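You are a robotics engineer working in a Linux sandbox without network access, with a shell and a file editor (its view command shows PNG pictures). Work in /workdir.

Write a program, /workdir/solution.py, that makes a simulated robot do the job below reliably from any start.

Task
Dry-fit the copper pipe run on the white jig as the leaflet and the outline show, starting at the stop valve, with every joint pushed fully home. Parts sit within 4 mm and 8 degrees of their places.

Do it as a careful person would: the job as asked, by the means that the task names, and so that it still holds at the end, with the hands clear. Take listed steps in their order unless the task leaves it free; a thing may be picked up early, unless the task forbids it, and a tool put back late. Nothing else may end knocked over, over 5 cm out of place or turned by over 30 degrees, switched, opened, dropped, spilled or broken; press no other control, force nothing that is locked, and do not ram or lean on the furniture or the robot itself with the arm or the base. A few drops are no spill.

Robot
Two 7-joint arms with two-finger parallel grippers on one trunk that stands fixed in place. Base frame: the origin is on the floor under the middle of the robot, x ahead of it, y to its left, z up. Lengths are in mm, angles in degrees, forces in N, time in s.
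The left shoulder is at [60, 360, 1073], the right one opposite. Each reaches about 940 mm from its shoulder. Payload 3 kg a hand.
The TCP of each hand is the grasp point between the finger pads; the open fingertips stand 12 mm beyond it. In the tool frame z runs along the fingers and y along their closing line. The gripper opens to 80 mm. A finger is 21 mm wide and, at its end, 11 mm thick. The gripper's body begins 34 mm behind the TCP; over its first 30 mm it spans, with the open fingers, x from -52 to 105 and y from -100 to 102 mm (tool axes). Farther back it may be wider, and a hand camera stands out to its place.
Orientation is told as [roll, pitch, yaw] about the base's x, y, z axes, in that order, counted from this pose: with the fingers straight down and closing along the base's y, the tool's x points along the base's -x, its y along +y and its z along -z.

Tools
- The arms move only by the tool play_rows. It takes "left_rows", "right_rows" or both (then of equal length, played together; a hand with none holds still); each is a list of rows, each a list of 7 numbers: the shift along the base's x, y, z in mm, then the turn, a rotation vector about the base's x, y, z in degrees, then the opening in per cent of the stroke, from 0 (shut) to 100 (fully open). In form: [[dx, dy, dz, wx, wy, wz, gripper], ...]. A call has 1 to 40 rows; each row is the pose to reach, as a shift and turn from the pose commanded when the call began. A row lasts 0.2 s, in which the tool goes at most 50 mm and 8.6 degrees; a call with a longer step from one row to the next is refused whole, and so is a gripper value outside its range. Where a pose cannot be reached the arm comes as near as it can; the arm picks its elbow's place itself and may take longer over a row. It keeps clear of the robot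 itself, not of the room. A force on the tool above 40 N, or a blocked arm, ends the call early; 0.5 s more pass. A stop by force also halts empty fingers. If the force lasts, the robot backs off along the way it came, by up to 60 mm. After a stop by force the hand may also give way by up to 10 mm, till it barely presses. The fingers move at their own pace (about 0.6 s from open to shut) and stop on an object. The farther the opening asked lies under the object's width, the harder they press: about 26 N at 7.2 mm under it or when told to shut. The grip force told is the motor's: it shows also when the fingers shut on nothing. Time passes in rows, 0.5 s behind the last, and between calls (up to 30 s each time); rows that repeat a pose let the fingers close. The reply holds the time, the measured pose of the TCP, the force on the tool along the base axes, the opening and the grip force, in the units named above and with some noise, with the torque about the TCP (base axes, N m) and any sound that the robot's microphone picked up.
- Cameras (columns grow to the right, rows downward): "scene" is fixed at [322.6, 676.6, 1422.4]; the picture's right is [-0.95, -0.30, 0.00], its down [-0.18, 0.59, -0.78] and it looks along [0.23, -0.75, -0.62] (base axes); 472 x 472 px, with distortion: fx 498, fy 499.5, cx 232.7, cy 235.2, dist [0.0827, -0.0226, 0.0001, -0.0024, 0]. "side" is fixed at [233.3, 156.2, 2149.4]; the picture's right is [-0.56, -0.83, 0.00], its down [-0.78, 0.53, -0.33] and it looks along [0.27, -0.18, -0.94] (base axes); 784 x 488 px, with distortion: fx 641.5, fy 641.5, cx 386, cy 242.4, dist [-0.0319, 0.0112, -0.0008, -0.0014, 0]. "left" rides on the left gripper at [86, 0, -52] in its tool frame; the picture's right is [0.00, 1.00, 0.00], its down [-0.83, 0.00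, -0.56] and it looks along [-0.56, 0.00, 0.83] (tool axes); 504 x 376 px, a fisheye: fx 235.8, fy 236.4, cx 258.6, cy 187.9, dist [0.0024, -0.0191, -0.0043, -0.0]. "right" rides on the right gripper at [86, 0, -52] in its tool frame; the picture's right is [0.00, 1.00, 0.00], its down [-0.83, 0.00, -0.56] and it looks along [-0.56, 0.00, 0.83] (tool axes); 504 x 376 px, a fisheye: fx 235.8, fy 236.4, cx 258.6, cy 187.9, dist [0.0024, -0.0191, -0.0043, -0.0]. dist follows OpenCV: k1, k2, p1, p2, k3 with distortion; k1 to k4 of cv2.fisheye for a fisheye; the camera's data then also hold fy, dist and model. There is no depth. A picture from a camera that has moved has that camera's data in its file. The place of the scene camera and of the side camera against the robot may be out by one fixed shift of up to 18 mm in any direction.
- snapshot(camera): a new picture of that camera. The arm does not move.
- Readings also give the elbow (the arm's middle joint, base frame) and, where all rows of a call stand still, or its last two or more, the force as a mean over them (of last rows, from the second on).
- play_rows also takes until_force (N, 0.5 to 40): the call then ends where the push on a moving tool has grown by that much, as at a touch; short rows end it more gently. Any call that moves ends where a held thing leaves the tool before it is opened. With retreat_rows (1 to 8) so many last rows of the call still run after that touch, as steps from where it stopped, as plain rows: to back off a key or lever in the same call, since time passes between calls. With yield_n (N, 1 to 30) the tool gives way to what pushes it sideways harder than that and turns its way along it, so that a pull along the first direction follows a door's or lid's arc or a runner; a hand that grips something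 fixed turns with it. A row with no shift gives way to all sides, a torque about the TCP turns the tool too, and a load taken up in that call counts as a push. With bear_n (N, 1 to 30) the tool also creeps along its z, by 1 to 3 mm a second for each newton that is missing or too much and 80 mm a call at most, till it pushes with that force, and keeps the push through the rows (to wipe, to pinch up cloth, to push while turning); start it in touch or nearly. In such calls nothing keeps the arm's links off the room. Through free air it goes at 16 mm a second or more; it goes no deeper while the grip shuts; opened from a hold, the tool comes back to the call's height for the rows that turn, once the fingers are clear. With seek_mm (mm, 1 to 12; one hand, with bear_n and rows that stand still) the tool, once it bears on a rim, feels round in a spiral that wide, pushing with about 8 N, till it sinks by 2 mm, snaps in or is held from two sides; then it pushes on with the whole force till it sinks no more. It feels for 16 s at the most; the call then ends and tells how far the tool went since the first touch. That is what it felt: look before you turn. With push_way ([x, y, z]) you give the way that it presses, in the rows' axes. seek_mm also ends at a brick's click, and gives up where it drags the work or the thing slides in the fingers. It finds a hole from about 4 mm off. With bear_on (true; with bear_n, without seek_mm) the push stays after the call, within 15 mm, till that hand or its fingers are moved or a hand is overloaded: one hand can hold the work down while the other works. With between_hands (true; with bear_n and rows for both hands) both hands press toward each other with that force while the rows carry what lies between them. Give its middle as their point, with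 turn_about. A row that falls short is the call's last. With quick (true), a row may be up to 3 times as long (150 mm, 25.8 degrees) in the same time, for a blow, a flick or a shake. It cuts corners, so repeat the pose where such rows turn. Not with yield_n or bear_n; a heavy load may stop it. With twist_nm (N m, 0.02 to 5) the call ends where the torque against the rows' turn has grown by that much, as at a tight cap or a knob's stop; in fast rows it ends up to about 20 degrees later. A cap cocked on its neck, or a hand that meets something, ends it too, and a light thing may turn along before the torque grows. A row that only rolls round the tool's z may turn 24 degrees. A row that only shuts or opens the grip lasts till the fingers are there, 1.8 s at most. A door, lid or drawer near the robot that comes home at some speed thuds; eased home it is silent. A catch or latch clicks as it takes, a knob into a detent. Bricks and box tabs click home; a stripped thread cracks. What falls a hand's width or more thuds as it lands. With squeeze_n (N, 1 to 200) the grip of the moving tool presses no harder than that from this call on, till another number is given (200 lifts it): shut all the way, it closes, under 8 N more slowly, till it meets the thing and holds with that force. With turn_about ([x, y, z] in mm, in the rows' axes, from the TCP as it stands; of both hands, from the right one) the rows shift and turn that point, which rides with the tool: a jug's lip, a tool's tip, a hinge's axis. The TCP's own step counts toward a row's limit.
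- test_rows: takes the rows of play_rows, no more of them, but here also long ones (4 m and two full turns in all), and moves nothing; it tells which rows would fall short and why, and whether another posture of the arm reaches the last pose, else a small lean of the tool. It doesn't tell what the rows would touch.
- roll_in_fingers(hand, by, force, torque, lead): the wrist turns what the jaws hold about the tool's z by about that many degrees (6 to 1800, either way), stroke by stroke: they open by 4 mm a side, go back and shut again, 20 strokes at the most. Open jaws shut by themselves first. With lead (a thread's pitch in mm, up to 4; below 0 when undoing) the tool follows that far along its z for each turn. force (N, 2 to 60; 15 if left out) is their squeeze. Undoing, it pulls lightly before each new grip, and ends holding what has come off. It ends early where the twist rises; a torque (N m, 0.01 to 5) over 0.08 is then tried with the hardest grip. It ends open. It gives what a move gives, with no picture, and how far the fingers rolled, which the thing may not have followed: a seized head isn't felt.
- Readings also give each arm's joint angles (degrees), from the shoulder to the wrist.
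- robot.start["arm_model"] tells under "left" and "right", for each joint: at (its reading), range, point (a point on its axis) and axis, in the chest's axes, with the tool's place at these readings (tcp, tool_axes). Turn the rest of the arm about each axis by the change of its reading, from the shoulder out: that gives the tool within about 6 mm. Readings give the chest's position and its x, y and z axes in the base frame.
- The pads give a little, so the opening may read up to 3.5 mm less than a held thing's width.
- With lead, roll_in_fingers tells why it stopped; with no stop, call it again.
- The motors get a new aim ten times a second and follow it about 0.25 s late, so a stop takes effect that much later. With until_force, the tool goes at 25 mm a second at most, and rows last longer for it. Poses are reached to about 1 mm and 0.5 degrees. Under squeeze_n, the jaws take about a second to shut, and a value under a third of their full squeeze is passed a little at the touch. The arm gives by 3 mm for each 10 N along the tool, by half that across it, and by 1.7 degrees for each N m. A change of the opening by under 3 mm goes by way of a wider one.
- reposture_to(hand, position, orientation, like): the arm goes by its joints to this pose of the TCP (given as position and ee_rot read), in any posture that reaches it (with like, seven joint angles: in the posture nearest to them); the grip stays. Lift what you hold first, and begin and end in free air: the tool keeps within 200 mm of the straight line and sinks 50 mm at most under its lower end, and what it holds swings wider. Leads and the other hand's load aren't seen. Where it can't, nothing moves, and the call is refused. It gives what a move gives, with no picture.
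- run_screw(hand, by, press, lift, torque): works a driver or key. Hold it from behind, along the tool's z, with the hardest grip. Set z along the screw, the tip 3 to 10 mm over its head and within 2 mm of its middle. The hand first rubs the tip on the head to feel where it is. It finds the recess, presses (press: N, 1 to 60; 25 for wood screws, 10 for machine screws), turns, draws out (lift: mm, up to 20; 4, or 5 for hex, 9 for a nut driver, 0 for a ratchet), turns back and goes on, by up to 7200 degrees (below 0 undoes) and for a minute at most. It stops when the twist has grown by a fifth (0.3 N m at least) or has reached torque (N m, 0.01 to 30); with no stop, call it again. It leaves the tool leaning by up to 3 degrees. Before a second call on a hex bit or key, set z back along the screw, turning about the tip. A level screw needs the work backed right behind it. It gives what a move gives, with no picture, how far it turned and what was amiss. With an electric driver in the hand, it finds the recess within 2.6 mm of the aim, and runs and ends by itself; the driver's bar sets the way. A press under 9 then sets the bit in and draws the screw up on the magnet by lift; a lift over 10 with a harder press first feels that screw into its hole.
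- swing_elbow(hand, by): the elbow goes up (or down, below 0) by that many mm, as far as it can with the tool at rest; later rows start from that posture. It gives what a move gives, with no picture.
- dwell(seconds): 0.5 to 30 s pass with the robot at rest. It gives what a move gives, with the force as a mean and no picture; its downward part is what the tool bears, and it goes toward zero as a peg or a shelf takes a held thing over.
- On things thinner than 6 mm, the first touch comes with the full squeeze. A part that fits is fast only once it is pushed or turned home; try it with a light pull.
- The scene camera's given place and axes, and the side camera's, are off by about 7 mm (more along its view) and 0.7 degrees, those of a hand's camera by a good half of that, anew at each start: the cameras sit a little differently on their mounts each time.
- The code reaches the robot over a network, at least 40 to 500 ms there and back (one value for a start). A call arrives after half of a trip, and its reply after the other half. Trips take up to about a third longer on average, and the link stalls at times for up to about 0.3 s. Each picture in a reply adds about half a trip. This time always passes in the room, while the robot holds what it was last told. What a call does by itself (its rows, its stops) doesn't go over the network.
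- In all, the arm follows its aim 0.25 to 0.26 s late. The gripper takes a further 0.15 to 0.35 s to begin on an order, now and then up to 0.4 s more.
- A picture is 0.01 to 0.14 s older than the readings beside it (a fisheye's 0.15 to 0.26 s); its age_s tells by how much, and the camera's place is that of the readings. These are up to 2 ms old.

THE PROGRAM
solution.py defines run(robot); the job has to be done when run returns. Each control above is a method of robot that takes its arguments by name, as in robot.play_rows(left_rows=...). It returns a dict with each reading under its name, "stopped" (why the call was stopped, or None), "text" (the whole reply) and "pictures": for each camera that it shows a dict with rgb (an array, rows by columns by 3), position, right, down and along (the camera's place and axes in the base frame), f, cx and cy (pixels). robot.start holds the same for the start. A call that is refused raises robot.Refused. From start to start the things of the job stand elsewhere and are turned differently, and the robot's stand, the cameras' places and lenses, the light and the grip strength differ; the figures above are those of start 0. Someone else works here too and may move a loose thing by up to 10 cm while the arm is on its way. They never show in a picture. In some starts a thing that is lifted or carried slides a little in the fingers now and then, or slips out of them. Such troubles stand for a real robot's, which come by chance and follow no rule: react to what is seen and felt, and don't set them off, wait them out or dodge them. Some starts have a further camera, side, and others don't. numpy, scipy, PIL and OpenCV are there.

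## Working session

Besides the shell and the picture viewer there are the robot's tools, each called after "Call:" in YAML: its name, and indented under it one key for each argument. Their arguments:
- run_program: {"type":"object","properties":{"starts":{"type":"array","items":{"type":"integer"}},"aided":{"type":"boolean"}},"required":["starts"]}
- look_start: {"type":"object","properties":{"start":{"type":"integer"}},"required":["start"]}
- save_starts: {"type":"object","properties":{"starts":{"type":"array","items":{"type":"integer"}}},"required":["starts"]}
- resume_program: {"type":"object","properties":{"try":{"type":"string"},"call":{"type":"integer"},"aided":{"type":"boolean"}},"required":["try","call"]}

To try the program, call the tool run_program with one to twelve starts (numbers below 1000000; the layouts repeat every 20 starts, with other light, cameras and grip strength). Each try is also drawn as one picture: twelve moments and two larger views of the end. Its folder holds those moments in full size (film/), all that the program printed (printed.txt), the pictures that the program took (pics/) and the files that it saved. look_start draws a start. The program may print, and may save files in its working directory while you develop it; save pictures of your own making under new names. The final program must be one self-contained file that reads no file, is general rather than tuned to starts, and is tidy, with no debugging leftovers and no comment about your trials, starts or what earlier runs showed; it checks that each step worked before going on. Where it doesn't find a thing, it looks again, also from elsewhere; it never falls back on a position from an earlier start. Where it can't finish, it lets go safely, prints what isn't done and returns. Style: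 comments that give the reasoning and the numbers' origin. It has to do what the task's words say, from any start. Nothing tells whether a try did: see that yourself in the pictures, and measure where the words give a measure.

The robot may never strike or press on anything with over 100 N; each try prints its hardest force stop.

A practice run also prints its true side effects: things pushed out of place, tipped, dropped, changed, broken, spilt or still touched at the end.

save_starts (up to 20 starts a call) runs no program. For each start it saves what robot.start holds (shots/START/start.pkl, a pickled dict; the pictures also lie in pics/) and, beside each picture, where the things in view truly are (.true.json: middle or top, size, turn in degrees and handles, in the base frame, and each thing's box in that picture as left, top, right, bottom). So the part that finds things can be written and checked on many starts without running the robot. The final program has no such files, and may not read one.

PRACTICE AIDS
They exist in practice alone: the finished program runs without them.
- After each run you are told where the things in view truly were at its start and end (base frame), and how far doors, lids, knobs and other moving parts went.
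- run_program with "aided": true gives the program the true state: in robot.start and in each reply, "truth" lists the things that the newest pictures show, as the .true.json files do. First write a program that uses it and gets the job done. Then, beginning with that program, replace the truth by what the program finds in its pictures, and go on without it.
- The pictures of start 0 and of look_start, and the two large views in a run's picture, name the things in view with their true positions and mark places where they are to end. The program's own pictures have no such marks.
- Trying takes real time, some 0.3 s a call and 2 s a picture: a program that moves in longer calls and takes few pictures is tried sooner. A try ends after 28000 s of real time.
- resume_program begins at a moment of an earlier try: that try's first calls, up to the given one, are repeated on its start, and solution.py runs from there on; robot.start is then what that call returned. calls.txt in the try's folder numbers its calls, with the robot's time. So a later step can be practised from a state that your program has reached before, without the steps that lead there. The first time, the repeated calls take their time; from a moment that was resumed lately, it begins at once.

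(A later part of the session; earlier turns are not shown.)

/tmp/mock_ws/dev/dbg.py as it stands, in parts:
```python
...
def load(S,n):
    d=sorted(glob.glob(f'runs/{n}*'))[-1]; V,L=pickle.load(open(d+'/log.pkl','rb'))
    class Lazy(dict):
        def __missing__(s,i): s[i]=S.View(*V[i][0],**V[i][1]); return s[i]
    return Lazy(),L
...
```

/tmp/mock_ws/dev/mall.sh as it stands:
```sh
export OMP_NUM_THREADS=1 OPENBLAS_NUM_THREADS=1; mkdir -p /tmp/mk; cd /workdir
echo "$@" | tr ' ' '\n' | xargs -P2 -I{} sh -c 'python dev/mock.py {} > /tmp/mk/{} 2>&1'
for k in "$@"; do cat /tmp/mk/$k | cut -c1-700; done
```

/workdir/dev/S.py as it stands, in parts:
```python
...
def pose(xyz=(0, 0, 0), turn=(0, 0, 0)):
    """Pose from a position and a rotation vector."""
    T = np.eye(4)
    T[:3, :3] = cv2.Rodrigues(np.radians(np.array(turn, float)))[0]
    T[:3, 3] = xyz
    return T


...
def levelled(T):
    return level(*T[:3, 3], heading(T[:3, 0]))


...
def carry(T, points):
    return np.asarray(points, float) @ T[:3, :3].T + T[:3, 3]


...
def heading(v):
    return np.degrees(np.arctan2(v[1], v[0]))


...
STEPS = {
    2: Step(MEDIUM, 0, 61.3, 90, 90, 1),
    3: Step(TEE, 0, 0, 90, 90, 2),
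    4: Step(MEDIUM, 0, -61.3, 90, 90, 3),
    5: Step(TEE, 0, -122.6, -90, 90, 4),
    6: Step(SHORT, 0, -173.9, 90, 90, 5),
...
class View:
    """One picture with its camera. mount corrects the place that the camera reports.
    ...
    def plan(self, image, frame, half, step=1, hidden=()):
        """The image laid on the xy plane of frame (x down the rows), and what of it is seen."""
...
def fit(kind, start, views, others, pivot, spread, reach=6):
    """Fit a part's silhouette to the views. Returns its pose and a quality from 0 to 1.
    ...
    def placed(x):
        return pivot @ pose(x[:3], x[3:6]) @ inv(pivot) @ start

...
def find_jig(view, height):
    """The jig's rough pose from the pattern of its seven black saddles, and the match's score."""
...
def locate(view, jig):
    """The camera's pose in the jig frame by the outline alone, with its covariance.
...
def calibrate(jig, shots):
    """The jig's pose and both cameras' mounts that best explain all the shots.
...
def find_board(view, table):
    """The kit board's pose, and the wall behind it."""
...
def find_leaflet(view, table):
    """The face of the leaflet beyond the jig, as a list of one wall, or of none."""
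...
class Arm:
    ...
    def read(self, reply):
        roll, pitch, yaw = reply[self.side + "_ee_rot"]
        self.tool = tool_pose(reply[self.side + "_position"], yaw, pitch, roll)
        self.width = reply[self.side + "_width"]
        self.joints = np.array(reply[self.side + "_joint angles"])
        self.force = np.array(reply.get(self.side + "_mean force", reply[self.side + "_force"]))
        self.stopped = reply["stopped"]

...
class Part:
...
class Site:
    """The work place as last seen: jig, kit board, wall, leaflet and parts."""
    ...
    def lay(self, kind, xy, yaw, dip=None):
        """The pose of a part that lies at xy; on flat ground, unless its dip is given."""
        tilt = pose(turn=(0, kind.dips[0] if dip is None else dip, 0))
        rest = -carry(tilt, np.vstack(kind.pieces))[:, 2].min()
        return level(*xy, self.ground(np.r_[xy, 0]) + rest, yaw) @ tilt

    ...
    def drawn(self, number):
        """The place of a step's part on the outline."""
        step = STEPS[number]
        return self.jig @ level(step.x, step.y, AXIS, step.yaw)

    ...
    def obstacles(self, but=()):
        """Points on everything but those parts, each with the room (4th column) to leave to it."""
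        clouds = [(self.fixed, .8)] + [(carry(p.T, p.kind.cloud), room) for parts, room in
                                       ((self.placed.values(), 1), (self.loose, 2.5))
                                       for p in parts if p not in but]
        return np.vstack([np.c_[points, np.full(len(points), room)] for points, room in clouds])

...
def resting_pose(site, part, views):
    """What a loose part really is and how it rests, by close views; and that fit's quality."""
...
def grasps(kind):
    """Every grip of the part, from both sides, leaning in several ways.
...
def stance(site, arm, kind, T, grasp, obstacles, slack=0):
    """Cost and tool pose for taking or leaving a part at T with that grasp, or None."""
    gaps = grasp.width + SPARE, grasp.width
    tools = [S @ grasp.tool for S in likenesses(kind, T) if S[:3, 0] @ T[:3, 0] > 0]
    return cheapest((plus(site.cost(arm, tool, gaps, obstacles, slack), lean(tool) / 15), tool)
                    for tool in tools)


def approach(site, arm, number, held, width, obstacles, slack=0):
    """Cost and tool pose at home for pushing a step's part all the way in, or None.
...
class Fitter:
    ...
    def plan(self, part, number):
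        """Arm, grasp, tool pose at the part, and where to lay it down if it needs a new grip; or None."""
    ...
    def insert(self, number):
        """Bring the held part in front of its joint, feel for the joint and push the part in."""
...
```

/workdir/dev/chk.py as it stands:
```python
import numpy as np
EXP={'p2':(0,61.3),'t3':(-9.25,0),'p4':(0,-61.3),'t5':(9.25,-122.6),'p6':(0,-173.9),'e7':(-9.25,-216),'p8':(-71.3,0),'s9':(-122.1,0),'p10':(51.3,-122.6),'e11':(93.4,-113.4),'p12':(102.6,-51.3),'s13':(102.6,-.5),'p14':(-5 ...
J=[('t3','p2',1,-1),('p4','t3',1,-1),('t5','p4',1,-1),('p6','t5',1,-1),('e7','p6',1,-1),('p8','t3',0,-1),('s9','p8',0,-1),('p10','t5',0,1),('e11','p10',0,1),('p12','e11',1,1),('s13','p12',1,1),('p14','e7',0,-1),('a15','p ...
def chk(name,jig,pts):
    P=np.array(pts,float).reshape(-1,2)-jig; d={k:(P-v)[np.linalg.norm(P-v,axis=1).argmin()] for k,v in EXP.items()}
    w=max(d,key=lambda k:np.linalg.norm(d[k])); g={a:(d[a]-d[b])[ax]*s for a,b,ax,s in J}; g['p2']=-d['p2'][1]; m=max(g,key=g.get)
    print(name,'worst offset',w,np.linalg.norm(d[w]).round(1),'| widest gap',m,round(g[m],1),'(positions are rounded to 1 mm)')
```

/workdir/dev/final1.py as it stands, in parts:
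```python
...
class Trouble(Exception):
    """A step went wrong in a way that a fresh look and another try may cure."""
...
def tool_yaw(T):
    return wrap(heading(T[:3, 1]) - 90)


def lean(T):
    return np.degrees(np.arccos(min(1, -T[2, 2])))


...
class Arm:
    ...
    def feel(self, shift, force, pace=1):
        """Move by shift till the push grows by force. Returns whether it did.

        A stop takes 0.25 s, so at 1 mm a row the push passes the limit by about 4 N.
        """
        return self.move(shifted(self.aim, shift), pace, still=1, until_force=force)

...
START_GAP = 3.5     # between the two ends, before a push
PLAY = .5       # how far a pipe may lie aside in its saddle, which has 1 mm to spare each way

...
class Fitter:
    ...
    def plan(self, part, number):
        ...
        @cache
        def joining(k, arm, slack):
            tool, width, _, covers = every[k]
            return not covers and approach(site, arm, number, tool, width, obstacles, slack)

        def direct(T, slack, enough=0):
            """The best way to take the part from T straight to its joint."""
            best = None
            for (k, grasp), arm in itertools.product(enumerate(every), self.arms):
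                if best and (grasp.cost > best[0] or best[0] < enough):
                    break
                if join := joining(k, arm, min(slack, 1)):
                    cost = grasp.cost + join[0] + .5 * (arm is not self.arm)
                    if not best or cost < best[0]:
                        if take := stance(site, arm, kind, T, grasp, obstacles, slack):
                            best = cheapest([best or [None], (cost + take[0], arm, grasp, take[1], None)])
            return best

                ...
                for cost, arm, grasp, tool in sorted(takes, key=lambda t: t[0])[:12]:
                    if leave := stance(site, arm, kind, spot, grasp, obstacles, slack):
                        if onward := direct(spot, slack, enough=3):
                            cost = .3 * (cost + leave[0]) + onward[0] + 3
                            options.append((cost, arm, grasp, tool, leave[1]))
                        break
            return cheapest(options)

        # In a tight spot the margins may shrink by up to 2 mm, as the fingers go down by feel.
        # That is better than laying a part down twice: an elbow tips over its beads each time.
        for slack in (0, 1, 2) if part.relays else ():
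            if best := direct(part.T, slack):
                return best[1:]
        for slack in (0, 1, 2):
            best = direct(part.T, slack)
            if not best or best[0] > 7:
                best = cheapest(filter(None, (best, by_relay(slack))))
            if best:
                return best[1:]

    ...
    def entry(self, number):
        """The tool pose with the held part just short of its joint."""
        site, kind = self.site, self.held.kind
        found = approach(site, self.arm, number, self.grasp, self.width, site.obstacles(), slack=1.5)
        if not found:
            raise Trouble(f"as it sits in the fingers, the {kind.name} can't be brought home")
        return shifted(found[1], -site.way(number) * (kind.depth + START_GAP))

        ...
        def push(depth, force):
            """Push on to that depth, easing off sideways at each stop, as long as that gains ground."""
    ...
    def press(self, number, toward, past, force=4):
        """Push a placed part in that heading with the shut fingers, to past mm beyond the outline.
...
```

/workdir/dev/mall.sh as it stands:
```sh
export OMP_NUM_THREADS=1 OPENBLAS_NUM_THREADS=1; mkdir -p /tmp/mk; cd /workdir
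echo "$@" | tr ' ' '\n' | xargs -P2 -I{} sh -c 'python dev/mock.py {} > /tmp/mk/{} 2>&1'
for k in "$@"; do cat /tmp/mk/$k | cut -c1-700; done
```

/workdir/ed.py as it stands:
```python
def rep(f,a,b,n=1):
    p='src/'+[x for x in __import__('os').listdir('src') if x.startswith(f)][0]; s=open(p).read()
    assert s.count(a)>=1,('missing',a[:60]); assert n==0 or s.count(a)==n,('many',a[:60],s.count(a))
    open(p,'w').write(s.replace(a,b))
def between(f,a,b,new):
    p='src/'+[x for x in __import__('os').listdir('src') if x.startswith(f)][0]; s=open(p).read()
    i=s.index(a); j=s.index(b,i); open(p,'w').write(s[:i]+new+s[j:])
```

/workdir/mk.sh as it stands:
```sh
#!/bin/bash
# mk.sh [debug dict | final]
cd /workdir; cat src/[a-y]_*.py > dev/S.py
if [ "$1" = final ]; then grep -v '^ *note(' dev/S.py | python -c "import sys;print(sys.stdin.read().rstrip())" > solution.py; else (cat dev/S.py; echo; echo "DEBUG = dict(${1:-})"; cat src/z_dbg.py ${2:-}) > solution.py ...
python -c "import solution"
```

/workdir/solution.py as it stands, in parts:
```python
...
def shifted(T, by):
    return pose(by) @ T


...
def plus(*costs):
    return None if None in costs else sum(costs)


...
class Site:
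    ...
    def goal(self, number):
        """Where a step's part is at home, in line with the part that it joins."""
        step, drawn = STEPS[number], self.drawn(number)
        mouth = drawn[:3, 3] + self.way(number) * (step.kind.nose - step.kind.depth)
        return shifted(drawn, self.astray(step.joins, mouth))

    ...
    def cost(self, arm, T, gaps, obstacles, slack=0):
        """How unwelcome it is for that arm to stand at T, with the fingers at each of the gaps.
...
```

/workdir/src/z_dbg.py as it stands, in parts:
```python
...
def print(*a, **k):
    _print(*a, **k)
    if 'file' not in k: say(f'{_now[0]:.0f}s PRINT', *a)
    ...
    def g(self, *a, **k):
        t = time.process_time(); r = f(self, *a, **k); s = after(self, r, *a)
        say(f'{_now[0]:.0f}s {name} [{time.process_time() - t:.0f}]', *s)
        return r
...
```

```bash
cd /workdir && cmp <(grep -v '^ *note(' dev/S.py | python -c "import sys;print(sys.stdin.read().rstrip())") solution.py && echo S-same; time bash dev/mall.sh 3 13; grep -l "no grip takes" runs/*/printed.txt; sed -n 60,200p solution.py
```

```text
S-same
== 3 (562, 11)
The run is fitted and checked.
2r 3r 4r 5r 6r 7r 8r 9r 10r 11r> 11r 12r 13r> 13r 14r> 14l 15r 16r> 16l | sim 3000s cpu 98 {'repost': 156, 'look': 119} {'viewpoint': 12, 'plan': 40, 'press': 10}
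2:90r(90,0,0;8) 3:90r(90,0,0;8) 4:90r(90,0,0;8) 5:90r(0,0,0;17) 6:90r(90,0,0;8) 7:90r(90,0,0;8) 8:0r(180,0,0;8) 9:0r(180,0,0;8) 10:180r(0,0,0;8) 11:180r(0,0,0;8) 5:0r(0,0,0;8) 11:90r(90,0,0;8) 12:-90r(90,0,-8;7) 13:-90r(90,0,-8;7) 11:90r(90,0,0;8) 7:90r(90,0,0;8) 7:180r(0,0,0;8) 14:0l(180,0,0;8) 15:0r(180,-10,0;7) 16:0l(180,0,0;8) 7:90l(-90,-10,0;7) 13:-90l(-90,0,8;7) 11:90l(-90,0,8;7) 9:0l(180,0,0;8) 16:0l(180,0,0;8) 7:180l(180,0,8;7) 11:180l(0,-10,-8;7)
{'elbow-wall': 68, 'wrist-wall': 18, 'wrist-table': 84, 'twist': 14, 'limit': 12, 'hand-wall': 11, 'hand-leaflet': 7, 'hands': 288, 'room': 8, 'load': 16}
  !! twist (14, '', ['survey_table', 'travel', 'sweep', 'right_elbow'])
== 13 (562, 11)
The run is fitted and checked.
2r 3r 4r 5r 6r 7r 8r 9r 10r 11r> 11r 12r 13r> 13r 14r> 14l 15r 16r> 16l | sim 2934s cpu 94 {'repost': 136, 'look': 119} {'viewpoint': 12, 'plan': 37, 'press': 10}
2:90r(90,0,0;8) 3:90r(90,0,0;8) 4:90r(90,0,0;8) 5:90r(0,0,0;17) 6:90r(90,0,0;8) 7:90r(90,0,0;8) 8:0r(180,0,0;8) 9:0r(180,0,0;8) 10:180r(0,0,0;8) 11:180r(0,0,0;8) 5:0r(0,0,0;8) 11:90r(90,0,0;8) 12:-90r(90,0,-8;7) 13:-90r(90,0,-8;7) 11:90r(90,0,0;8) 7:90r(90,0,0;8) 7:180r(0,0,0;8) 14:0l(180,0,0;8) 15:0r(180,-10,0;7) 16:0l(180,0,0;8) 7:90l(-90,-10,0;7) 13:-90l(-90,0,8;7) 11:90l(-90,-10,8;7) 9:0l(0,0,0;8) 16:0l(0,0,0;8) 7:180l(0,0,-8;7) 11:180l(0,-10,-8;7)
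{'elbow-wall': 66, 'wrist-wall': 19, 'wrist-table': 84, 'twist': 14, 'limit': 11, 'hand-wall': 20, 'hands': 288, 'hand-leaflet': 7, 'room': 8, 'load': 17}
  !! twist (14, 2, ['measure', 'look_at', 'travel', 'sweep'])
runs/021_start19/printed.txt
runs/034_start3/printed.txt
runs/053_start203/printed.txt
    return np.asarray(points, float) @ T[:3, :3].T + T[:3, 3]


def turn_between(A, B):
    """Rotation vector that takes the axes of A to those of B."""
    return Rotation.from_matrix(B[:3, :3] @ A[:3, :3].T).as_rotvec(degrees=True)


def heading(v):
    return np.degrees(np.arctan2(v[1], v[0]))


def wrap(angle):
    return (angle + 180) % 360 - 180


def unit(v):
    return v / (norm(v, axis=-1, keepdims=True) + 1e-12)


def box(low, high):
    return np.array(list(itertools.product(*zip(low, high))), float)


def lathe(profile, sides=36):
    """Vertices of a solid turned about x, from (x, radius) pairs."""
    a = np.arange(sides) * 2 * np.pi / sides
    return np.vstack([np.c_[np.full(sides, x), r * np.cos(a), r * np.sin(a)] for x, r in profile])


def skin(piece):
    """Points about 4 mm apart on the lines that join the first and last ring of a piece."""
    first, last = piece[piece[:, 0] == piece[0, 0]], piece[piece[:, 0] == piece[-1, 0]]
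    count = int(abs(last[0, 0] - first[0, 0]) / 4) + 2
    return np.linspace(first, last, count).reshape(-1, 3)


def cheapest(options):
    """The option whose first item, its cost, is least; None if there is none."""
    return min((o for o in options if o[0] is not None), key=lambda o: o[0], default=None)


def plus(*costs):
    return None if None in costs else sum(costs)


UP = np.array([0., 0, 1])
DOWNWARD = pose(turn=(0, 180, 0))   # the tool's axes with the fingers straight down


def tool_pose(xyz, yaw=0, pitch=0, roll=0):
    return level(*xyz, yaw) @ pose(turn=(0, pitch, 0)) @ pose(turn=(roll, 0, 0)) @ DOWNWARD


def tool_yaw(T):
    return wrap(heading(T[:3, 1]) - 90)


def lean(T):
    return np.degrees(np.arccos(min(1, -T[2, 2])))


# ------------------------------------------------------------------ the parts and the jig
# All sizes here were measured in close pictures of the kit and of the printed outline.

AXIS = 14.5         # the run's axis over the jig: the fittings rest on their 29 mm beads
DEPTH = 19.7        # a pipe goes this far into a socket


def socket(mouth, radius=12.5):
    """The bead and the sleeve of a socket that opens toward +x at x = mouth."""
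    bead = [(0, 12.5), (.6, 13.1), (2, 14), (3.2, 14.4), (4.2, 14.5), (5.2, 14.35), (6.4, 13.7),
            (7.7, radius)]
    return [lathe([(mouth - d, r) for d, r in bead]),
            lathe([(mouth - 7.7, radius), (mouth - 20, radius)])]


def bend():
    """The knee of an elbow, in slices, between sockets along +x and +y."""
    ring = lathe([(0, 12)]) - (0, 13, 0)
    rings = [carry(level(13, 13, 0, -a), ring) for a in np.linspace(0, 90, 7)]
    return [np.vstack(pair) for pair in zip(rings, rings[1:])]


# A way to grip a part: the point between the pads (part frame), the heading of the
# closing line, the width there, and how much less it is liked than the best one.
# A grip that covers the joint's end can only serve to move the part. One whose pads touch at
# a few points only has to be square to the part, and deep.
Grip = namedtuple("Grip", "x y across width cost covers square", defaults=(0, False, False))


class Kind:
    """One sort of part: convex pieces in its own frame, which lies level when z is up.

    nose is the distance from the origin to the end that meets the joint. dips holds the
    angles by which the nose may dip when the part lies by itself, on flat ground or in rails.
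    legs holds the headings of a tee's or an elbow's sockets; all other parts are round.
    """

    def __init__(self, name, colour, pieces, nose, grips, depth=DEPTH, dips=(0,), legs=()):
        self.name, self.colour, self.pieces, self.grips = name, colour, pieces, grips
        self.nose, self.depth, self.dips = nose, depth, dips
        self.mouths = [carry(level(0, 0, 0, yaw), lathe([(nose, 11)])) for yaw in legs]
        self.is_pipe = name.endswith("pipe")
        self.is_round = not legs
        self.is_small = self.is_round and not self.is_pipe
        cloud = np.vstack([skin(p) for p in pieces] if self.is_pipe else pieces)
        self.cloud = cloud[np.unique(np.round(cloud / 2.5), axis=0, return_index=True)[1]]
        self.middle = (cloud.min(0) + cloud.max(0)) / 2
        self.rest = -cloud[:, 2].min()      # its origin's height over the ground, when level
        self.girth = min(2 * self.cloud[:, 1].max(), 29)    # a round part's width between the pads


def pipe(name, length):
    # Held 9 mm from its free end, the fingers pass behind the saddle all the way home.
    half = length / 2
    grips = [Grip(s * (half - 9), 0, 90, 22, 1) for s in (1, -1)]
    if length > 110:    # only a long pipe leaves room between the saddle and the socket
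        grips += [Grip(s * 27, 0, 90, 22) for s in (1, -1)]
    if length < 78:     # only a short one fits between the fingers end to end
        grips.append(Grip(0, 0, 0, length, 3, True))
    return Kind(name + " pipe", "pale copper", [lathe([(-half, 11), (half, 11)])], half, grips)


def turned(pieces, yaw):
    return [carry(level(0, 0, 0, yaw), p) for p in pieces]


SHORT, MEDIUM, LONG = pipe("short", 76), pipe("medium", 96), pipe("long", 116)
TEE = Kind("tee", "copper",
           socket(33) + turned(socket(33), 90) + turned(socket(33), 180)
           + [lathe([(-13, 12), (13, 12)])] + turned([lathe([(0, 12), (13, 12)])], 90),
           33, [Grip(0, 29, 0, 29), Grip(29, 0, 90, 29, 1), Grip(-29, 0, 90, 29, 1)], legs=(0, 90, 180))
# An elbow is held by a bead, from a mouth to its back, or from its knee to both beads.
ELBOW = Kind("elbow", "copper", socket(33) + turned(socket(33), 90) + bend(), 33,
             [Grip(0, 29, 0, 29), Grip(29, 0, 90, 29), Grip(11.5, 0, 0, 44, 1.5, square=True),
              Grip(0, 11.5, 90, 44, 1.5, square=True), Grip(9.3, 9.3, 45, 37, 2, square=True)],
             legs=(0, 90))
STOP_END = Kind("stop end", "copper",
                socket(12.5) + [lathe([(-7.5, 12.5), (-10, 12.2), (-11.7, 11), (-12.5, 9)])],
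                12.5, [Grip(-2, 0, 90, 27.5), Grip(0, 0, 0, 25, 3, True)], dips=(-8, 3))
real	1m39.063s
user	3m12.504s
sys	0m0.116s
```

```bash
cd /workdir && cat > dev/y1.py <<'E'
import sys,json,glob,os,pickle;sys.path.insert(0,'dev')
import S,numpy as np,cv2
from numpy.linalg import norm,inv
S.note=lambda *a:None
D='runs/053_start203/pics/'
def data(n):
    f=glob.glob(D+f'{n:03d}_*.json')[0]; d=json.load(open(f)); d['rgb']=cv2.imread(f[:-4]+'png')[...,::-1].copy(); d['k']=int('left' in f); return d
jig=S.find_jig(S.View(data(15)),752)[1]; shots=[]; cols=([],[])
for n in (15,20,28,34,40,47,54,62,68,90,94,100,102,108,114,121,128,134):
    d=data(n); v=S.View(d)
    if found:=S.locate(v,jig):
        shots.append((d['k'],v.reported,*found)); c,s=v.plan(d['rgb'],jig@S.pose((*S.RELAY,0)),50,4); cols[d['k']].append(c[s].astype(float))
jig,mounts=S.calibrate(jig,shots); whites=[]
for c in map(np.vstack,cols):
    c=c[(c.max(1)<250)&(c.min(1)>60)]; whites.append(np.median(c/c[:,1:2],0))
print(jig.round(3),len(shots))
def view(n):
    d=data(n); return S.View(d,mounts[d['k']],whites[d['k']])
site=S.Site(jig); table=jig@S.pose((0,0,-S.TABLE_TO_JIG)); leaflet=[]
for n in (154,168):
    v=view(n); board,wall=S.find_board(v,table); leaflet+=S.find_leaflet(v,table)
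ends=[f.end for f in leaflet]; site.walls=[wall,*(f._replace(end=max(ends)) for f in leaflet[:1])]; site.boards[1:]=[(board,-S.KIT,S.KIT)]
print(site.walls)
for n in range(2,11): site.placed[n]=S.Part(S.STEPS[n].kind,site.drawn(n))
out=[]
for a,b in [(781,787),(829,833),(874,877),(925,930),(973,977),(1019,1023),(1050,1053),(1098,1103),(1134,1138),(1186,1189),(1209,1212),(1256,1261),(1293,1297),(1325,1328),(1370,1375),(1411,1414),(1455,1460)]:
    vs=[view(a),view(b)]; xy=S.carry(jig,(*S.RELAY,0))[:2]
    st=[S.fit(S.ELBOW,T,vs,[],S.levelled(T),(10,10,2,.1,.1,20),5) for T in (site.lay(S.ELBOW,xy,y) for y in range(0,360,45))]
    p=S.Part(S.ELBOW,max(st,key=lambda f:f[1])[0]); p,q=S.resting_pose(site,p,vs); out.append(p.T)
    print(a,(p.T[:3,3]-jig[:3,3]).round(1),'yaw',round(S.heading(p.T[:3,0])),'tilt',np.degrees(np.arcsin(p.T[2,:2])).round(1),round(q,2),flush=True)
pickle.dump((jig,site.walls,site.boards,out),open('dev/y1.pkl','wb'))
E
time python dev/y1.py
```

```text
[[ 1.00000e+00 -1.00000e-03  0.00000e+00  5.61669e+02]
 [ 1.00000e-03  1.00000e+00  0.00000e+00  1.10570e+01]
 [ 0.00000e+00  0.00000e+00  1.00000e+00  7.51791e+02]
 [ 0.00000e+00  0.00000e+00  0.00000e+00  1.00000e+00]] 18
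[Wall(point=array([ 562.2685196 , -684.94273086,  739.79107859]), normal=array([-8.61292855e-04,  9.99999629e-01,  0.00000000e+00]), end=-inf), Wall(point=array([733.40399607,  11.20492511, 739.79107859]), normal=array([-0.94034895, -0.03372315,  0.33853595]), end=np.float64(-484.79543352931717))]
781 [ -91.  -111.5   10.8] yaw -91 tilt [10.1  9.2] 0.8
829 [ -85.7 -110.9    8.4] yaw 180 tilt [18.5 16.8] 0.87
874 [ -87.1 -116.2    8.8] yaw 93 tilt [19.6 16.1] 0.9
925 [ -89.5 -109.1    8.6] yaw -150 tilt [16.9 16.3] 0.82
973 [ -92.1 -112.7    8.8] yaw -90 tilt [19.4 17.3] 0.86
1019 [ -88.  -119.6    8.9] yaw 37 tilt [17.4 15.6] 0.83
1050 [ -87.5 -114.2    8.3] yaw 90 tilt [19.2 15.9] 0.82
1098 [ -92.4 -109.5    8.8] yaw -136 tilt [18.3 16.2] 0.87
1134 [ -85.2 -112.1    8.3] yaw 129 tilt [19.6 16.8] 0.86
1186 [ -88.8 -115.8   10.5] yaw 99 tilt [9.6 8.3] 0.84
1209 [ -86.  -116.4    7.9] yaw 96 tilt [19.2 17.4] 0.83
1256 [ -88.8 -109.1    9.1] yaw -142 tilt [18.4 16.1] 0.88
1293 [ -85.6 -110.2    8.8] yaw -178 tilt [17.4 17. ] 0.84
1325 [ -91.5 -108.6    8.6] yaw -131 tilt [16.4 16.8] 0.82
1370 [ -87.3 -113.2   10.4] yaw 135 tilt [10.1  8.7] 0.85
1411 [ -86.9 -116.    10.5] yaw 96 tilt [9.  7.8] 0.83
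1455 [ -87.3 -109.5   11.2] yaw -141 tilt [7.7 6.8] 0.88
real	0m28.717s
user	0m28.676s
sys	0m0.172s
```

```bash
cd /workdir && cat > dev/y2.py <<'E'
import sys,pickle,time,itertools;sys.path.insert(0,'dev')
import S,numpy as np
from numpy.linalg import norm,inv
S.note=lambda *a:None
jig,walls,boards,out=pickle.load(open('dev/y1.pkl','rb'))
class R: start=pickle.load(open('shots/3/start.pkl','rb'))
f=S.Fitter(R); site=f.site=S.Site(jig); site.walls=walls; site.boards=boards; f.arm=f.arms[0]
for n in range(2,11): site.placed[n]=S.Part(S.STEPS[n].kind,site.drawn(n))
ob=site.obstacles(); every=sorted(S.grasps(S.ELBOW),key=lambda g:g.cost)
def desc(g):
    t=g.tool; return f"w{g.width} p{t[:3,3].round(1)} z{t[:3,2].round(2)} x{t[:3,0].round(1)}"
J={}
for sl in (0,1):
    J[sl]=[(g,a,j) for g in every for a in f.arms if not g.covers and (j:=S.approach(site,a,11,g.tool,g.width,ob,sl))]
    print(sl,len(J[sl]),S.Counter((a.side,g.width,tuple(g.tool[:2,3].round(-1)),tuple(g.tool[:3,2].round(2))) for g,a,j in J[sl]))
def tipped(T,a):
    ax=np.array([1,-1,0])/2**.5; b=(14.5,14.5,0); return T@S.pose(b,ax*a)@S.pose(-np.array(b))
for a in (0,10,13,25):
    print('tilt',a,end=': ')
    for yaw in range(0,360,15):
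        T=tipped(site.lay(S.ELBOW,S.carry(jig,(*S.RELAY,0))[:2],yaw),a)
        r=next((sl for sl in (0,1,2) if any(S.stance(site,arm,S.ELBOW,T,g,ob,sl) for g,arm,j in J[min(sl,1)])),'-')
        print(f'{yaw}:{r}',end=' ')
    print('|',(T[:3,3]-jig[:3,3]).round(1),np.degrees(np.arcsin(T[2,:2])).round(1))
for T in out:
    print(round(S.heading(T[:3,0])),next((sl for sl in (0,1,2) if any(S.stance(site,arm,S.ELBOW,T,g,ob,sl) for g,arm,j in J[min(sl,1)])),'-'),end='; ')
E
time python dev/y2.py
```

```text
0 13 Counter({('right', 44, (np.float64(10.0), np.float64(0.0)), (np.float64(0.0), np.float64(-0.0), np.float64(-1.0))): 2, ('left', 44, (np.float64(10.0), np.float64(0.0)), (np.float64(0.0), np.float64(-0.0), np.float64(-1.0))): 2, ('right', 44, (np.float64(10.0), np.float64(-0.0)), (np.float64(-0.0), np.float64(0.17), np.float64(-0.98))): 2, ('right', 44, (np.float64(10.0), np.float64(0.0)), (np.float64(0.0), np.float64(-0.17), np.float64(-0.98))): 2, ('left', 44, (np.float64(10.0), np.float64(0.0)), (np.float64(0.0), np.float64(-0.17), np.float64(-0.98))): 2, ('left', 37, (np.float64(10.0), np.float64(10.0)), (np.float64(0.33), np.float64(-0.33), np.float64(-0.88))): 2, ('left', 37, (np.float64(10.0), np.float64(10.0)), (np.float64(0.24), np.float64(-0.24), np.float64(-0.94))): 1})
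1 20 Counter({('left', 37, (np.float64(10.0), np.float64(10.0)), (np.float64(0.24), np.float64(-0.24), np.float64(-0.94))): 3, ('right', 44, (np.float64(10.0), np.float64(0.0)), (np.float64(-0.0), np.float64(-0.47), np.float64(-0.88))): 2, ('left', 44, (np.float64(10.0), np.float64(0.0)), (np.float64(-0.0), np.float64(-0.47), np.float64(-0.88))): 2, ('right', 44, (np.float64(10.0), np.float64(0.0)), (np.float64(0.0), np.float64(-0.0), np.float64(-1.0))): 2, ('left', 44, (np.float64(10.0), np.float64(0.0)), (np.float64(0.0), np.float64(-0.0), np.float64(-1.0))): 2, ('right', 44, (np.float64(10.0), np.float64(-0.0)), (np.float64(-0.0), np.float64(0.17), np.float64(-0.98))): 2, ('right', 44, (np.float64(10.0), np.float64(0.0)), (np.float64(0.0), np.float64(-0.17), np.float64(-0.98))): 2, ('left', 44, (np.float64(10.0), np.float64(0.0)), (np.float64(0.0), np.float64(-0.17), np.float64(-0.98))): 2, ('left', 37, (np.float64(10.0), np.float64(10.0)), (np.float64(0.33), np.float64(-0.33), np.float64(-0.88))): 2, ('right', 37, (np.float64(10.0), np.float64(10.0)), (np.float64(0.24), np.float64(-0.24), np.float64(-0.94))): 1})
tilt 0: 0:0 15:0 30:0 45:0 60:0 75:0 90:0 105:0 120:0 135:0 150:0 165:0 180:0 195:0 210:0 225:0 240:0 255:0 270:0 285:0 300:0 315:0 330:0 345:0 | [ -89.9 -113.1   14.5] [0. 0.]
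tilt 10: 0:2 15:2 30:2 45:2 60:2 75:2 90:2 105:2 120:2 135:2 150:2 165:2 180:2 195:2 210:2 225:2 240:2 255:2 270:2 285:2 300:2 315:2 330:2 345:2 | [ -89.6 -112.9   10.9] [7.1 7.1]
tilt 13: 0:- 15:- 30:- 45:- 60:- 75:- 90:- 105:- 120:- 135:- 150:- 165:- 180:- 195:- 210:- 225:- 240:- 255:- 270:- 285:- 300:- 315:- 330:- 345:- | [ -89.4 -112.8    9.9] [9.2 9.2]
tilt 25: 0:- 15:- 30:- 45:- 60:- 75:- 90:- 105:- 120:- 135:- 150:- 165:- 180:- 195:- 210:- 225:- 240:- 255:- 270:- 285:- 300:- 315:- 330:- 345:- | [ -88.2 -112.1    5.8] [17.4 17.4]
-91 -; 180 -; 93 -; -150 -; -90 -; 37 -; 90 -; -136 -; 129 -; 99 -; 96 -; -142 -; -178 -; -131 -; 135 -; 96 -; -141 2; 
real	0m4.637s
user	0m4.747s
sys	0m0.060s
```

```bash
cd /workdir && cp -r src src_bak10 && export PYTHONPATH=$PYTHONPATH:/workdir && cat ed.py && grep -n "^SADDLES" -A4 solution.py && grep -n "def approach" -A22 src/g_plan.py && grep -n "def plan" -A52 src/h_job.py | grep -n "note(" ; grep -n "def entry" -A9 src/h_job.py
cat > dev/y3.py <<'E'
exec(open('dev/y2.py').read().split("J={}")[0])
def appr(arm,g,slack,short):
    kind,way=S.ELBOW,site.way(11); home=site.goal(11)@g.tool
    return S.plus(*[site.cost(arm,S.shifted(home,-way*b),gp,ob,slack) for b,gp in ((short,(g.width,g.width+7)),(kind.depth+S.START_GAP+1,[g.width]),(kind.depth/2,[g.width]))])
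for short in (0,2,3,4,5,6,8):
    J=[(g,a) for g in every for a in f.arms if g.width==29 and appr(a,g,0,short) is not None]
    print(short,len(J),[sum(bool(S.stance(site,a,S.ELBOW,T,g,ob,0)) for g,a in J) for T in out])
E
python dev/y3.py
```

```text
def rep(f,a,b,n=1):
    p='src/'+[x for x in __import__('os').listdir('src') if x.startswith(f)][0]; s=open(p).read()
    assert s.count(a)>=1,('missing',a[:60]); assert n==0 or s.count(a)==n,('many',a[:60],s.count(a))
    open(p,'w').write(s.replace(a,b))
def between(f,a,b,new):
    p='src/'+[x for x in __import__('os').listdir('src') if x.startswith(f)][0]; s=open(p).read()
    i=s.index(a); j=s.index(b,i); open(p,'w').write(s[:i]+new+s[j:])
238:SADDLES = [(0, 39, 90), (0, -84, 90), (0, -187, 90), (-104, 0, 0), (64, -122.6, 0),
239-           (102.6, -19, 90), (-64, -225.2, 0)]      # x, y and the heading of the pipe in it
240-PLATE = ((-167, -264), (136, 186))
241-RELAY = (-90, -113)     # the middle of the jig's largest free area, which both arms reach
242-VALVE = [box((-17, 90, 0), (17, 180, 32)), box((-22, 122, 0), (22, 168, 72))]  # body, wheel
62:def approach(site, arm, number, held, width, obstacles, slack=0):
63-    """Cost and tool pose at home for pushing a step's part all the way in, or None.
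64-
65-    held is the tool's pose in the part's frame.
66-    """
67-    kind, way, options = STEPS[number].kind, site.way(number), []
68-    for home in (S @ held for S in likenesses(kind, site.goal(number))):
69-        cost = 0
70-        for back, gaps in ((0, (width, width + 7)), (kind.depth + START_GAP + 1, [width]),
71-                           (kind.depth / 2, [width])):
72-            here = site.cost(arm, shifted(home, -way * back), gaps, obstacles, slack)
73-            if here is None:
74-                break
75-            cost = max(cost, here)
76-        else:
77-            options.append((cost + lean(home) / 10, home))
78-    return cheapest(options)
79-
80-
669:    def entry(self, number):
670-        """The tool pose with the held part just short of its joint."""
671-        site, kind = self.site, self.held.kind
672-        found = approach(site, self.arm, number, self.grasp, self.width, site.obstacles(), slack=1.5)
673-        if not found:
674-            raise Trouble(f"as it sits in the fingers, the {kind.name} can't be brought home")
675-        return shifted(found[1], -site.way(number) * (kind.depth + START_GAP))
676-
677-    def enter(self, number, aim, tries):
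678-        """Try that many places for the joint, and push home at the first that takes the end."""
0 0 [0, 0, 0, 0, 0, 0, 0, 0, 0, 0, 0, 0, 0, 0, 0, 0, 0]
2 0 [0, 0, 0, 0, 0, 0, 0, 0, 0, 0, 0, 0, 0, 0, 0, 0, 0]
3 0 [0, 0, 0, 0, 0, 0, 0, 0, 0, 0, 0, 0, 0, 0, 0, 0, 0]
4 0 [0, 0, 0, 0, 0, 0, 0, 0, 0, 0, 0, 0, 0, 0, 0, 0, 0]
5 64 [42, 8, 16, 12, 18, 22, 16, 18, 13, 36, 16, 12, 11, 28, 30, 36, 45]
6 104 [62, 13, 28, 25, 24, 40, 28, 31, 20, 55, 28, 22, 18, 46, 42, 55, 70]
8 125 [70, 14, 30, 28, 26, 45, 30, 35, 21, 61, 30, 27, 20, 51, 48, 62, 80]
```

```bash
cd /workdir && export PYTHONPATH=$PYTHONPATH:/workdir && python - <<'E'
from ed import *
rep('g_','''PLAY = .5 ''','''STOP_SHORT = 6      # a finger on a bead stands 6.5 mm out past the mouth, where there may be a saddle
PLAY = .5 ''')
rep('g_','''def approach(site, arm, number, held, width, obstacles, slack=0):
    """Cost and tool pose at home for pushing a step's part all the way in, or None.

    held is the tool's pose in the part's frame.
''','''def approach(site, arm, number, held, width, obstacles, slack=0, short=0):
    """Cost and tool pose at home for pushing a step's part in, all but short mm of the way; or None.

    held is the tool's pose in the part's frame.
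''')
rep('g_','''for back, gaps in ((0, (width, width + 7)),''','''for back, gaps in ((short, (width, width + 7)),''')
rep('h_','''        def joining(k, arm, slack):''','''        def joining(k, arm, slack, short):''')
rep('h_','''approach(site, arm, number, tool, width, obstacles, slack)''','''approach(site, arm, number, tool, width, obstacles, slack, short)''')
rep('h_','''        def direct(T, slack, enough=0):''','''        def direct(T, slack, short=0, enough=0):''')
rep('h_','''joining(k, arm, min(slack, 1)):''','''joining(k, arm, min(slack, 1), short):''')
between('h_','''        # In a tight spot the margins may shrink''','''        for slack in (0, 1, 2):
            best = direct''','''        # In a tight spot the margins may shrink by up to 2 mm, as the fingers go down by feel.
        # Failing that, a saddle may stop the fingers short of home and leave the rest to a push.
        # Both are better than laying a part down twice: an elbow tips over its beads each time.
        for short, slack in itertools.product(kind_stops(kind), (0, 1, 2)) if part.relays else ():
            if best := direct(part.T, slack, short):
                return best[1:]
'''.replace('kind_stops(kind)','kind.stops'))
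rep('h_','''        found = approach(site, self.arm, number, self.grasp, self.width, site.obstacles(), slack=1.5)
        if not found:
            raise Trouble(f"as it sits in the fingers, the {kind.name} can't be brought home")
        return shifted(found[1], -site.way(number) * (kind.depth + START_GAP))
''','''        for short in kind.stops:
            if found := approach(site, self.arm, number, self.grasp, self.width, site.obstacles(), 1.5, short):
                return shifted(found[1], -site.way(number) * (kind.depth + START_GAP))
        raise Trouble(f"as it sits in the fingers, the {kind.name} can't be brought home")
''')
E
python - <<'E'
import sys; sys.path.insert(0,'/workdir')
import os; os.chdir('/workdir')
from ed import *
# keep the choice of stops next to its reason, as a small function
rep('g_','''STOP_SHORT = 6      # a finger on a bead stands 6.5 mm out past the mouth, where there may be a saddle
''','')
rep('g_','''def approach(site, arm''','''def shortfalls(kind):
    """How far from home the hand may stop with such a part, best first.

    A finger on a tee's or an elbow's bead stands 6.5 mm out past the mouth, where a saddle may be.
    """
    return (0,) if kind.is_round else (0, 6.5)


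def approach(site, arm''')
rep('h_','itertools.product(kind.stops, (0, 1, 2))','itertools.product(shortfalls(kind), (0, 1, 2))')
rep('h_','''        site, kind = self.site, self.held.kind
        for short in kind.stops:
            if found := approach(site, self.arm, number, self.grasp, self.width, site.obstacles(), 1.5, short):
''','''        site, kind, obstacles = self.site, self.held.kind, self.site.obstacles()
        for short in shortfalls(kind):
            if found := approach(site, self.arm, number, self.grasp, self.width, obstacles, 1.5, short):
''')
E
./mk.sh final && diff dev/final1.py solution.py; awk 'length>108' solution.py
cat > dev/y4.py <<'E'
exec(open('dev/y2.py').read().split("J={}")[0])
for T in out:
    p=S.Part(S.ELBOW,T); p.relays=1; site.loose=[p]; t=time.process_time(); arm,g,tool,relay=f.plan(p,11)
    f.arm,f.held,f.grasp,f.width=arm,p,g.tool,g.width; site.loose=[]; e=f.entry(11); f.held=None
    print(arm.side,desc(g),'relay' if relay is not None else 'direct','lean take',round(S.lean(tool)),'join',round(S.lean(e)),'yaw',round(S.tool_yaw(e)),round(time.process_time()-t,1),'s')
class Stop(Exception): pass
def pd(arm,T): print('   press',arm.side,T[:3,3].round(),round(S.tool_yaw(T)),round(S.lean(T))); raise Stop
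f.point_down=pd
for dx in (0,-6,-12,-20):
  for back in (4,7):
    site.walls=[walls[0],walls[1]._replace(point=walls[1].point+(dx,0,0))]
    site.placed[11]=S.Part(S.ELBOW,S.shifted(site.drawn(11),-back*site.way(11))); print(dx,back,end='')
    try: f.press(11,180,S.HOME)
    except Stop: pass
    except S.Trouble as e: print(e)
E
python dev/y4.py
```

```text
1379,1380c1379,1388
< def approach(site, arm, number, held, width, obstacles, slack=0):
<     """Cost and tool pose at home for pushing a step's part all the way in, or None.
---
> def shortfalls(kind):
>     """How far from home the hand may stop with such a part, best first.
> 
>     A finger on a tee's or an elbow's bead stands 6.5 mm out past the mouth, where a saddle may be.
>     """
>     return (0,) if kind.is_round else (0, 6.5)
> 
> 
> def approach(site, arm, number, held, width, obstacles, slack=0, short=0):
>     """Cost and tool pose at home for pushing a step's part in, all but short mm of the way; or None.
1387c1395
<         for back, gaps in ((0, (width, width + 7)), (kind.depth + START_GAP + 1, [width]),
---
>         for back, gaps in ((short, (width, width + 7)), (kind.depth + START_GAP + 1, [width]),
1745c1753
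<         def joining(k, arm, slack):
---
>         def joining(k, arm, slack, short):
1747c1755
<             return not covers and approach(site, arm, number, tool, width, obstacles, slack)
---
>             return not covers and approach(site, arm, number, tool, width, obstacles, slack, short)
1749c1757
<         def direct(T, slack, enough=0):
---
>         def direct(T, slack, short=0, enough=0):
1755c1763
<                 if join := joining(k, arm, min(slack, 1)):
---
>                 if join := joining(k, arm, min(slack, 1), short):
1779,1781c1787,1790
<         # That is better than laying a part down twice: an elbow tips over its beads each time.
<         for slack in (0, 1, 2) if part.relays else ():
<             if best := direct(part.T, slack):
---
>         # Failing that, a saddle may stop the fingers short of home and leave the rest to a push.
>         # Both are better than laying a part down twice: an elbow tips over its beads each time.
>         for short, slack in itertools.product(shortfalls(kind), (0, 1, 2)) if part.relays else ():
>             if best := direct(part.T, slack, short):
2065,2069c2074,2078
<         site, kind = self.site, self.held.kind
<         found = approach(site, self.arm, number, self.grasp, self.width, site.obstacles(), slack=1.5)
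<         if not found:
<             raise Trouble(f"as it sits in the fingers, the {kind.name} can't be brought home")
<         return shifted(found[1], -site.way(number) * (kind.depth + START_GAP))
---
>         site, kind, obstacles = self.site, self.held.kind, self.site.obstacles()
>         for short in shortfalls(kind):
>             if found := approach(site, self.arm, number, self.grasp, self.width, obstacles, 1.5, short):
>                 return shifted(found[1], -site.way(number) * (kind.depth + START_GAP))
>         raise Trouble(f"as it sits in the fingers, the {kind.name} can't be brought home")
right w29 p[ 0.7 29.9  4.9] z[-0.14 -0.17 -0.98] x[-0.  -1.   0.2] direct lean take 2 join 13 yaw 179 4.9 s
left w29 p[ 0.7 29.9  4.9] z[-0.14 -0.17 -0.98] x[-0.  -1.   0.2] direct lean take 13 join 13 yaw 179 5.8 s
left w29 p[ 0.7 29.9  4.9] z[-0.14 -0.17 -0.98] x[-0.  -1.   0.2] direct lean take 13 join 13 yaw 179 5.8 s
left w29 p[ 0.7 29.9  4.9] z[-0.14 -0.17 -0.98] x[-0.  -1.   0.2] direct lean take 11 join 13 yaw 179 5.8 s
right w29 p[ 0.7 29.9  4.9] z[-0.14 -0.17 -0.98] x[-0.  -1.   0.2] direct lean take 14 join 13 yaw 179 6.0 s
left w29 p[ 0.7 29.9  4.9] z[-0.14 -0.17 -0.98] x[-0.  -1.   0.2] direct lean take 11 join 13 yaw 179 6.0 s
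left w29 p[ 0.7 29.9  4.9] z[-0.14 -0.17 -0.98] x[-0.  -1.   0.2] direct lean take 13 join 13 yaw 179 6.0 s
left w29 p[ 0.7 29.9  4.9] z[-0.14 -0.17 -0.98] x[-0.  -1.   0.2] direct lean take 12 join 13 yaw 179 5.9 s
left w29 p[ 0.7 29.9  4.9] z[-0.14 -0.17 -0.98] x[-0.  -1.   0.2] direct lean take 14 join 13 yaw 179 5.9 s
left w29 p[ 0.7 29.9  4.9] z[-0.14 -0.17 -0.98] x[-0.  -1.   0.2] direct lean take 2 join 13 yaw 179 5.0 s
left w29 p[ 0.7 29.9  4.9] z[-0.14 -0.17 -0.98] x[-0.  -1.   0.2] direct lean take 14 join 13 yaw 179 5.8 s
left w29 p[ 0.7 29.9  4.9] z[-0.14 -0.17 -0.98] x[-0.  -1.   0.2] direct lean take 12 join 13 yaw 179 5.7 s
left w29 p[ 0.7 29.9  4.9] z[-0.14 -0.17 -0.98] x[-0.  -1.   0.2] direct lean take 12 join 13 yaw 179 5.7 s
left w29 p[ 0.7 29.9  4.9] z[-0.14 -0.17 -0.98] x[-0.  -1.   0.2] direct lean take 11 join 13 yaw 179 5.3 s
left w29 p[ 0.7 29.9  4.9] z[-0.14 -0.17 -0.98] x[-0.  -1.   0.2] direct lean take 2 join 13 yaw 179 4.9 s
left w29 p[ 0.7 29.9  4.9] z[-0.14 -0.17 -0.98] x[-0.  -1.   0.2] direct lean take 2 join 13 yaw 179 4.8 s
right w44 p[11.5  0.   5. ] z[ 0. -0. -1.] x[-0.  1. -0.] direct lean take 10 join 0 yaw 0 3.2 s
0 4   press right [ 698. -101.  771.] 0 0
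0 7   press right [ 701. -101.  771.] 0 0
-6 4   press right [ 698. -101.  771.] 0 10
-6 7   press right [ 701. -101.  771.] 0 10
-12 4   press right [ 698. -101.  771.] 0 10
-12 7   press right [ 701. -101.  771.] 0 10
-20 4   press right [ 696. -101.  781.] 0 10
-20 7   press right [ 700. -100.  775.] -3 21
```

Call:
run_program:
  starts: [223,233]

```text
start 223: the program ran to its end; ended at 2607 s after 1529 calls; force stops 0; side effects: none; picture: runs/054_start223/film.png
truly, at the start (base frame, mm): medium copper pipe middle [632.0, -449.0, 765.0], turned -85.0 degrees; beaded copper tee middle [511.0, -371.0, 769.0], turned 170.0 degrees; medium copper pipe middle [619.0, -300.0, 765.0], turned -85.0 degrees; beaded copper tee middle [429.0, -348.0, 769.0], turned -85.0 degrees; short copper pipe middle [645.0, -599.0, 765.0], turned -85.0 degrees; beaded copper elbow middle [520.0, -440.0, 769.0], turned -85.0 degrees; long copper pipe middle [641.0, -549.0, 765.0], turned -85.0 degrees; copper stop end middle [526.0, -525.0, 769.0], turned -85.0 degrees; short copper pipe middle [624.0, -350.0, 765.0], turned -85.0 degrees; beaded copper elbow middle [438.0, -447.0, 769.0], turned -85.0 degrees; long copper pipe middle [628.0, -399.0, 765.0], turned -85.0 degrees; copper stop end middle [532.0, -590.0, 769.0], turned -85.0 degrees; short copper pipe middle [637.0, -499.0, 765.0], turned -85.0 degrees; brass tap adaptor middle [453.0, -531.0, 768.0], turned -85.0 degrees; thread cap middle [452.0, -597.0, 767.0], turned -85.0 degrees; copper kit board middle [545.0, -457.0, 750.0], turned -85.0 degrees
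truly, at the end (base frame, mm): medium copper pipe middle [562.0, -50.0, 767.0], turned -2.0 degrees; beaded copper tee middle [570.0, -112.0, 767.0], turned -90.0 degrees; medium copper pipe middle [562.0, 72.0, 766.0], turned 1.0 degrees; beaded copper tee middle [554.0, 11.0, 767.0], turned 90.0 degrees; short copper pipe middle [511.0, -215.0, 767.0], turned 90.0 degrees; beaded copper elbow middle [553.0, -205.0, 766.0], turned 91.0 degrees; long copper pipe middle [663.0, -39.0, 767.0], turned -1.0 degrees; copper stop end middle [442.0, 11.0, 766.0], turned 90.0 degrees; short copper pipe middle [561.0, -163.0, 766.0], turned -178.0 degrees; beaded copper elbow middle [653.0, -102.0, 767.0], turned 91.0 degrees; long copper pipe middle [492.0, 11.0, 766.0], turned -54.0 degrees; copper stop end middle [664.0, 12.0, 766.0], turned -1.0 degrees; short copper pipe middle [612.0, -112.0, 766.0], turned -90.0 degrees; brass tap adaptor middle [471.0, -215.0, 766.0], turned 90.0 degrees; thread cap middle [454.0, -215.0, 765.0], turned -90.0 degrees
Step 4: the right arm didn't get there: stopped in row 1 (right hand): the held thing left the tool; the commanded pose is now the measured one.
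Step 8: the right arm didn't get there: stopped in row 8 (right hand): the held thing left the tool; the commanded pose is now the measured one.
The adaptor has slid by 4 mm in the fingers.
The run is fitted and checked.

start 233: the program ran to its end; ended at 2665 s after 1572 calls; force stops 0; side effects: none; picture: runs/054_start233/film.png
truly, at the start (base frame, mm): medium copper pipe middle [628.0, -456.0, 765.0], turned -92.0 degrees; beaded copper tee middle [520.0, -335.0, 769.0], turned -92.0 degrees; medium copper pipe middle [632.0, -306.0, 765.0], turned -92.0 degrees; beaded copper tee middle [428.0, -351.0, 769.0], turned 24.0 degrees; short copper pipe middle [623.0, -606.0, 765.0], turned -92.0 degrees; beaded copper elbow middle [517.0, -434.0, 769.0], turned -92.0 degrees; long copper pipe middle [625.0, -556.0, 765.0], turned -92.0 degrees; copper stop end middle [513.0, -518.0, 769.0], turned -92.0 degrees; short copper pipe middle [631.0, -356.0, 765.0], turned -92.0 degrees; beaded copper elbow middle [429.0, -434.0, 770.0], turned 91.0 degrees; long copper pipe middle [629.0, -406.0, 765.0], turned -92.0 degrees; copper stop end middle [512.0, -584.0, 769.0], turned -92.0 degrees; short copper pipe middle [626.0, -506.0, 765.0], turned -92.0 degrees; brass tap adaptor middle [439.0, -516.0, 768.0], turned -92.0 degrees; thread cap middle [431.0, -582.0, 767.0], turned -92.0 degrees; copper kit board middle [540.0, -453.0, 750.0], turned -92.0 degrees
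truly, at the end (base frame, mm): medium copper pipe middle [562.0, -50.0, 767.0], turned -2.0 degrees; beaded copper tee middle [554.0, 11.0, 767.0], turned 90.0 degrees; medium copper pipe middle [562.0, 72.0, 766.0], turned 1.0 degrees; beaded copper tee middle [570.0, -112.0, 767.0], turned -91.0 degrees; short copper pipe middle [510.0, -215.0, 767.0], turned 90.0 degrees; beaded copper elbow middle [553.0, -205.0, 766.0], turned 91.0 degrees; long copper pipe middle [663.0, -40.0, 766.0], turned -1.0 degrees; copper stop end middle [441.0, 11.0, 766.0], turned 90.0 degrees; short copper pipe middle [561.0, -163.0, 767.0], turned -178.0 degrees; beaded copper elbow middle [653.0, -103.0, 767.0], turned 91.0 degrees; long copper pipe middle [492.0, 11.0, 766.0], turned -90.0 degrees; copper stop end middle [664.0, 11.0, 766.0], turned -1.0 degrees; short copper pipe middle [611.0, -112.0, 766.0], turned -90.0 degrees; brass tap adaptor middle [470.0, -215.0, 766.0], turned 90.0 degrees; thread cap middle [454.0, -215.0, 765.0], turned -90.0 degrees
Step 4: the right arm didn't get there: stopped in row 3 (right hand): the held thing left the tool; the commanded pose is now the measured one.
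Step 5: the tee isn't where it was.
Step 8: the right arm didn't get there: stopped in row 1 (right hand): the held thing left the tool; the commanded pose is now the measured one.
Step 9: the right arm didn't get there: stopped in row 2 (right hand): the held thing left the tool; the commanded pose is now the measured one.
The run is fitted and checked.
```

```bash
cd /workdir && cp solution.py dev/final2.py && cat > /tmp/c.py <<'E'
import sys; sys.path.insert(0,'/workdir/dev')
from chk import chk
chk('223',(562,11),[562,-50,570,-112,562,72,554,11,511,-215,553,-205,663,-39,442,11,561,-163,653,-102,492,11,664,12,612,-112,471,-215,454,-215])
chk('233',(562,11),[562,-50,554,11,562,72,570,-112,510,-215,553,-205,663,-40,441,11,561,-163,653,-103,492,11,664,11,611,-112,470,-215,454,-215])
E
python3 /tmp/c.py; python3 - <<'E'
import glob,os,cv2,numpy as np
num=lambda f:int(os.path.basename(f).split('_')[0])
fs=sorted([f for f in glob.glob('runs/054_start223/pics/*.png') if 790<=num(f)<=1080],key=num)
print(len(fs))
ims=[]
for f in fs:
    im=cv2.imread(f)[0:376,60:450]; im=cv2.resize(im,None,fx=.55,fy=.55,interpolation=cv2.INTER_AREA)
    cv2.putText(im,os.path.basename(f)[:-4],(2,12),0,.45,(0,0,255),1); ims.append(im)
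while len(ims)%7: ims.append(ims[0]*0)
cv2.imwrite('/tmp/m.png',np.vstack([np.hstack(ims[i:i+7]) for i in range(0,len(ims),7)]))
E
```

```text
223 worst offset e11 2.4 | widest gap p12 0.9 (positions are rounded to 1 mm)
233 worst offset e11 2.5 | widest gap p14 1.0 (positions are rounded to 1 mm)
19
```

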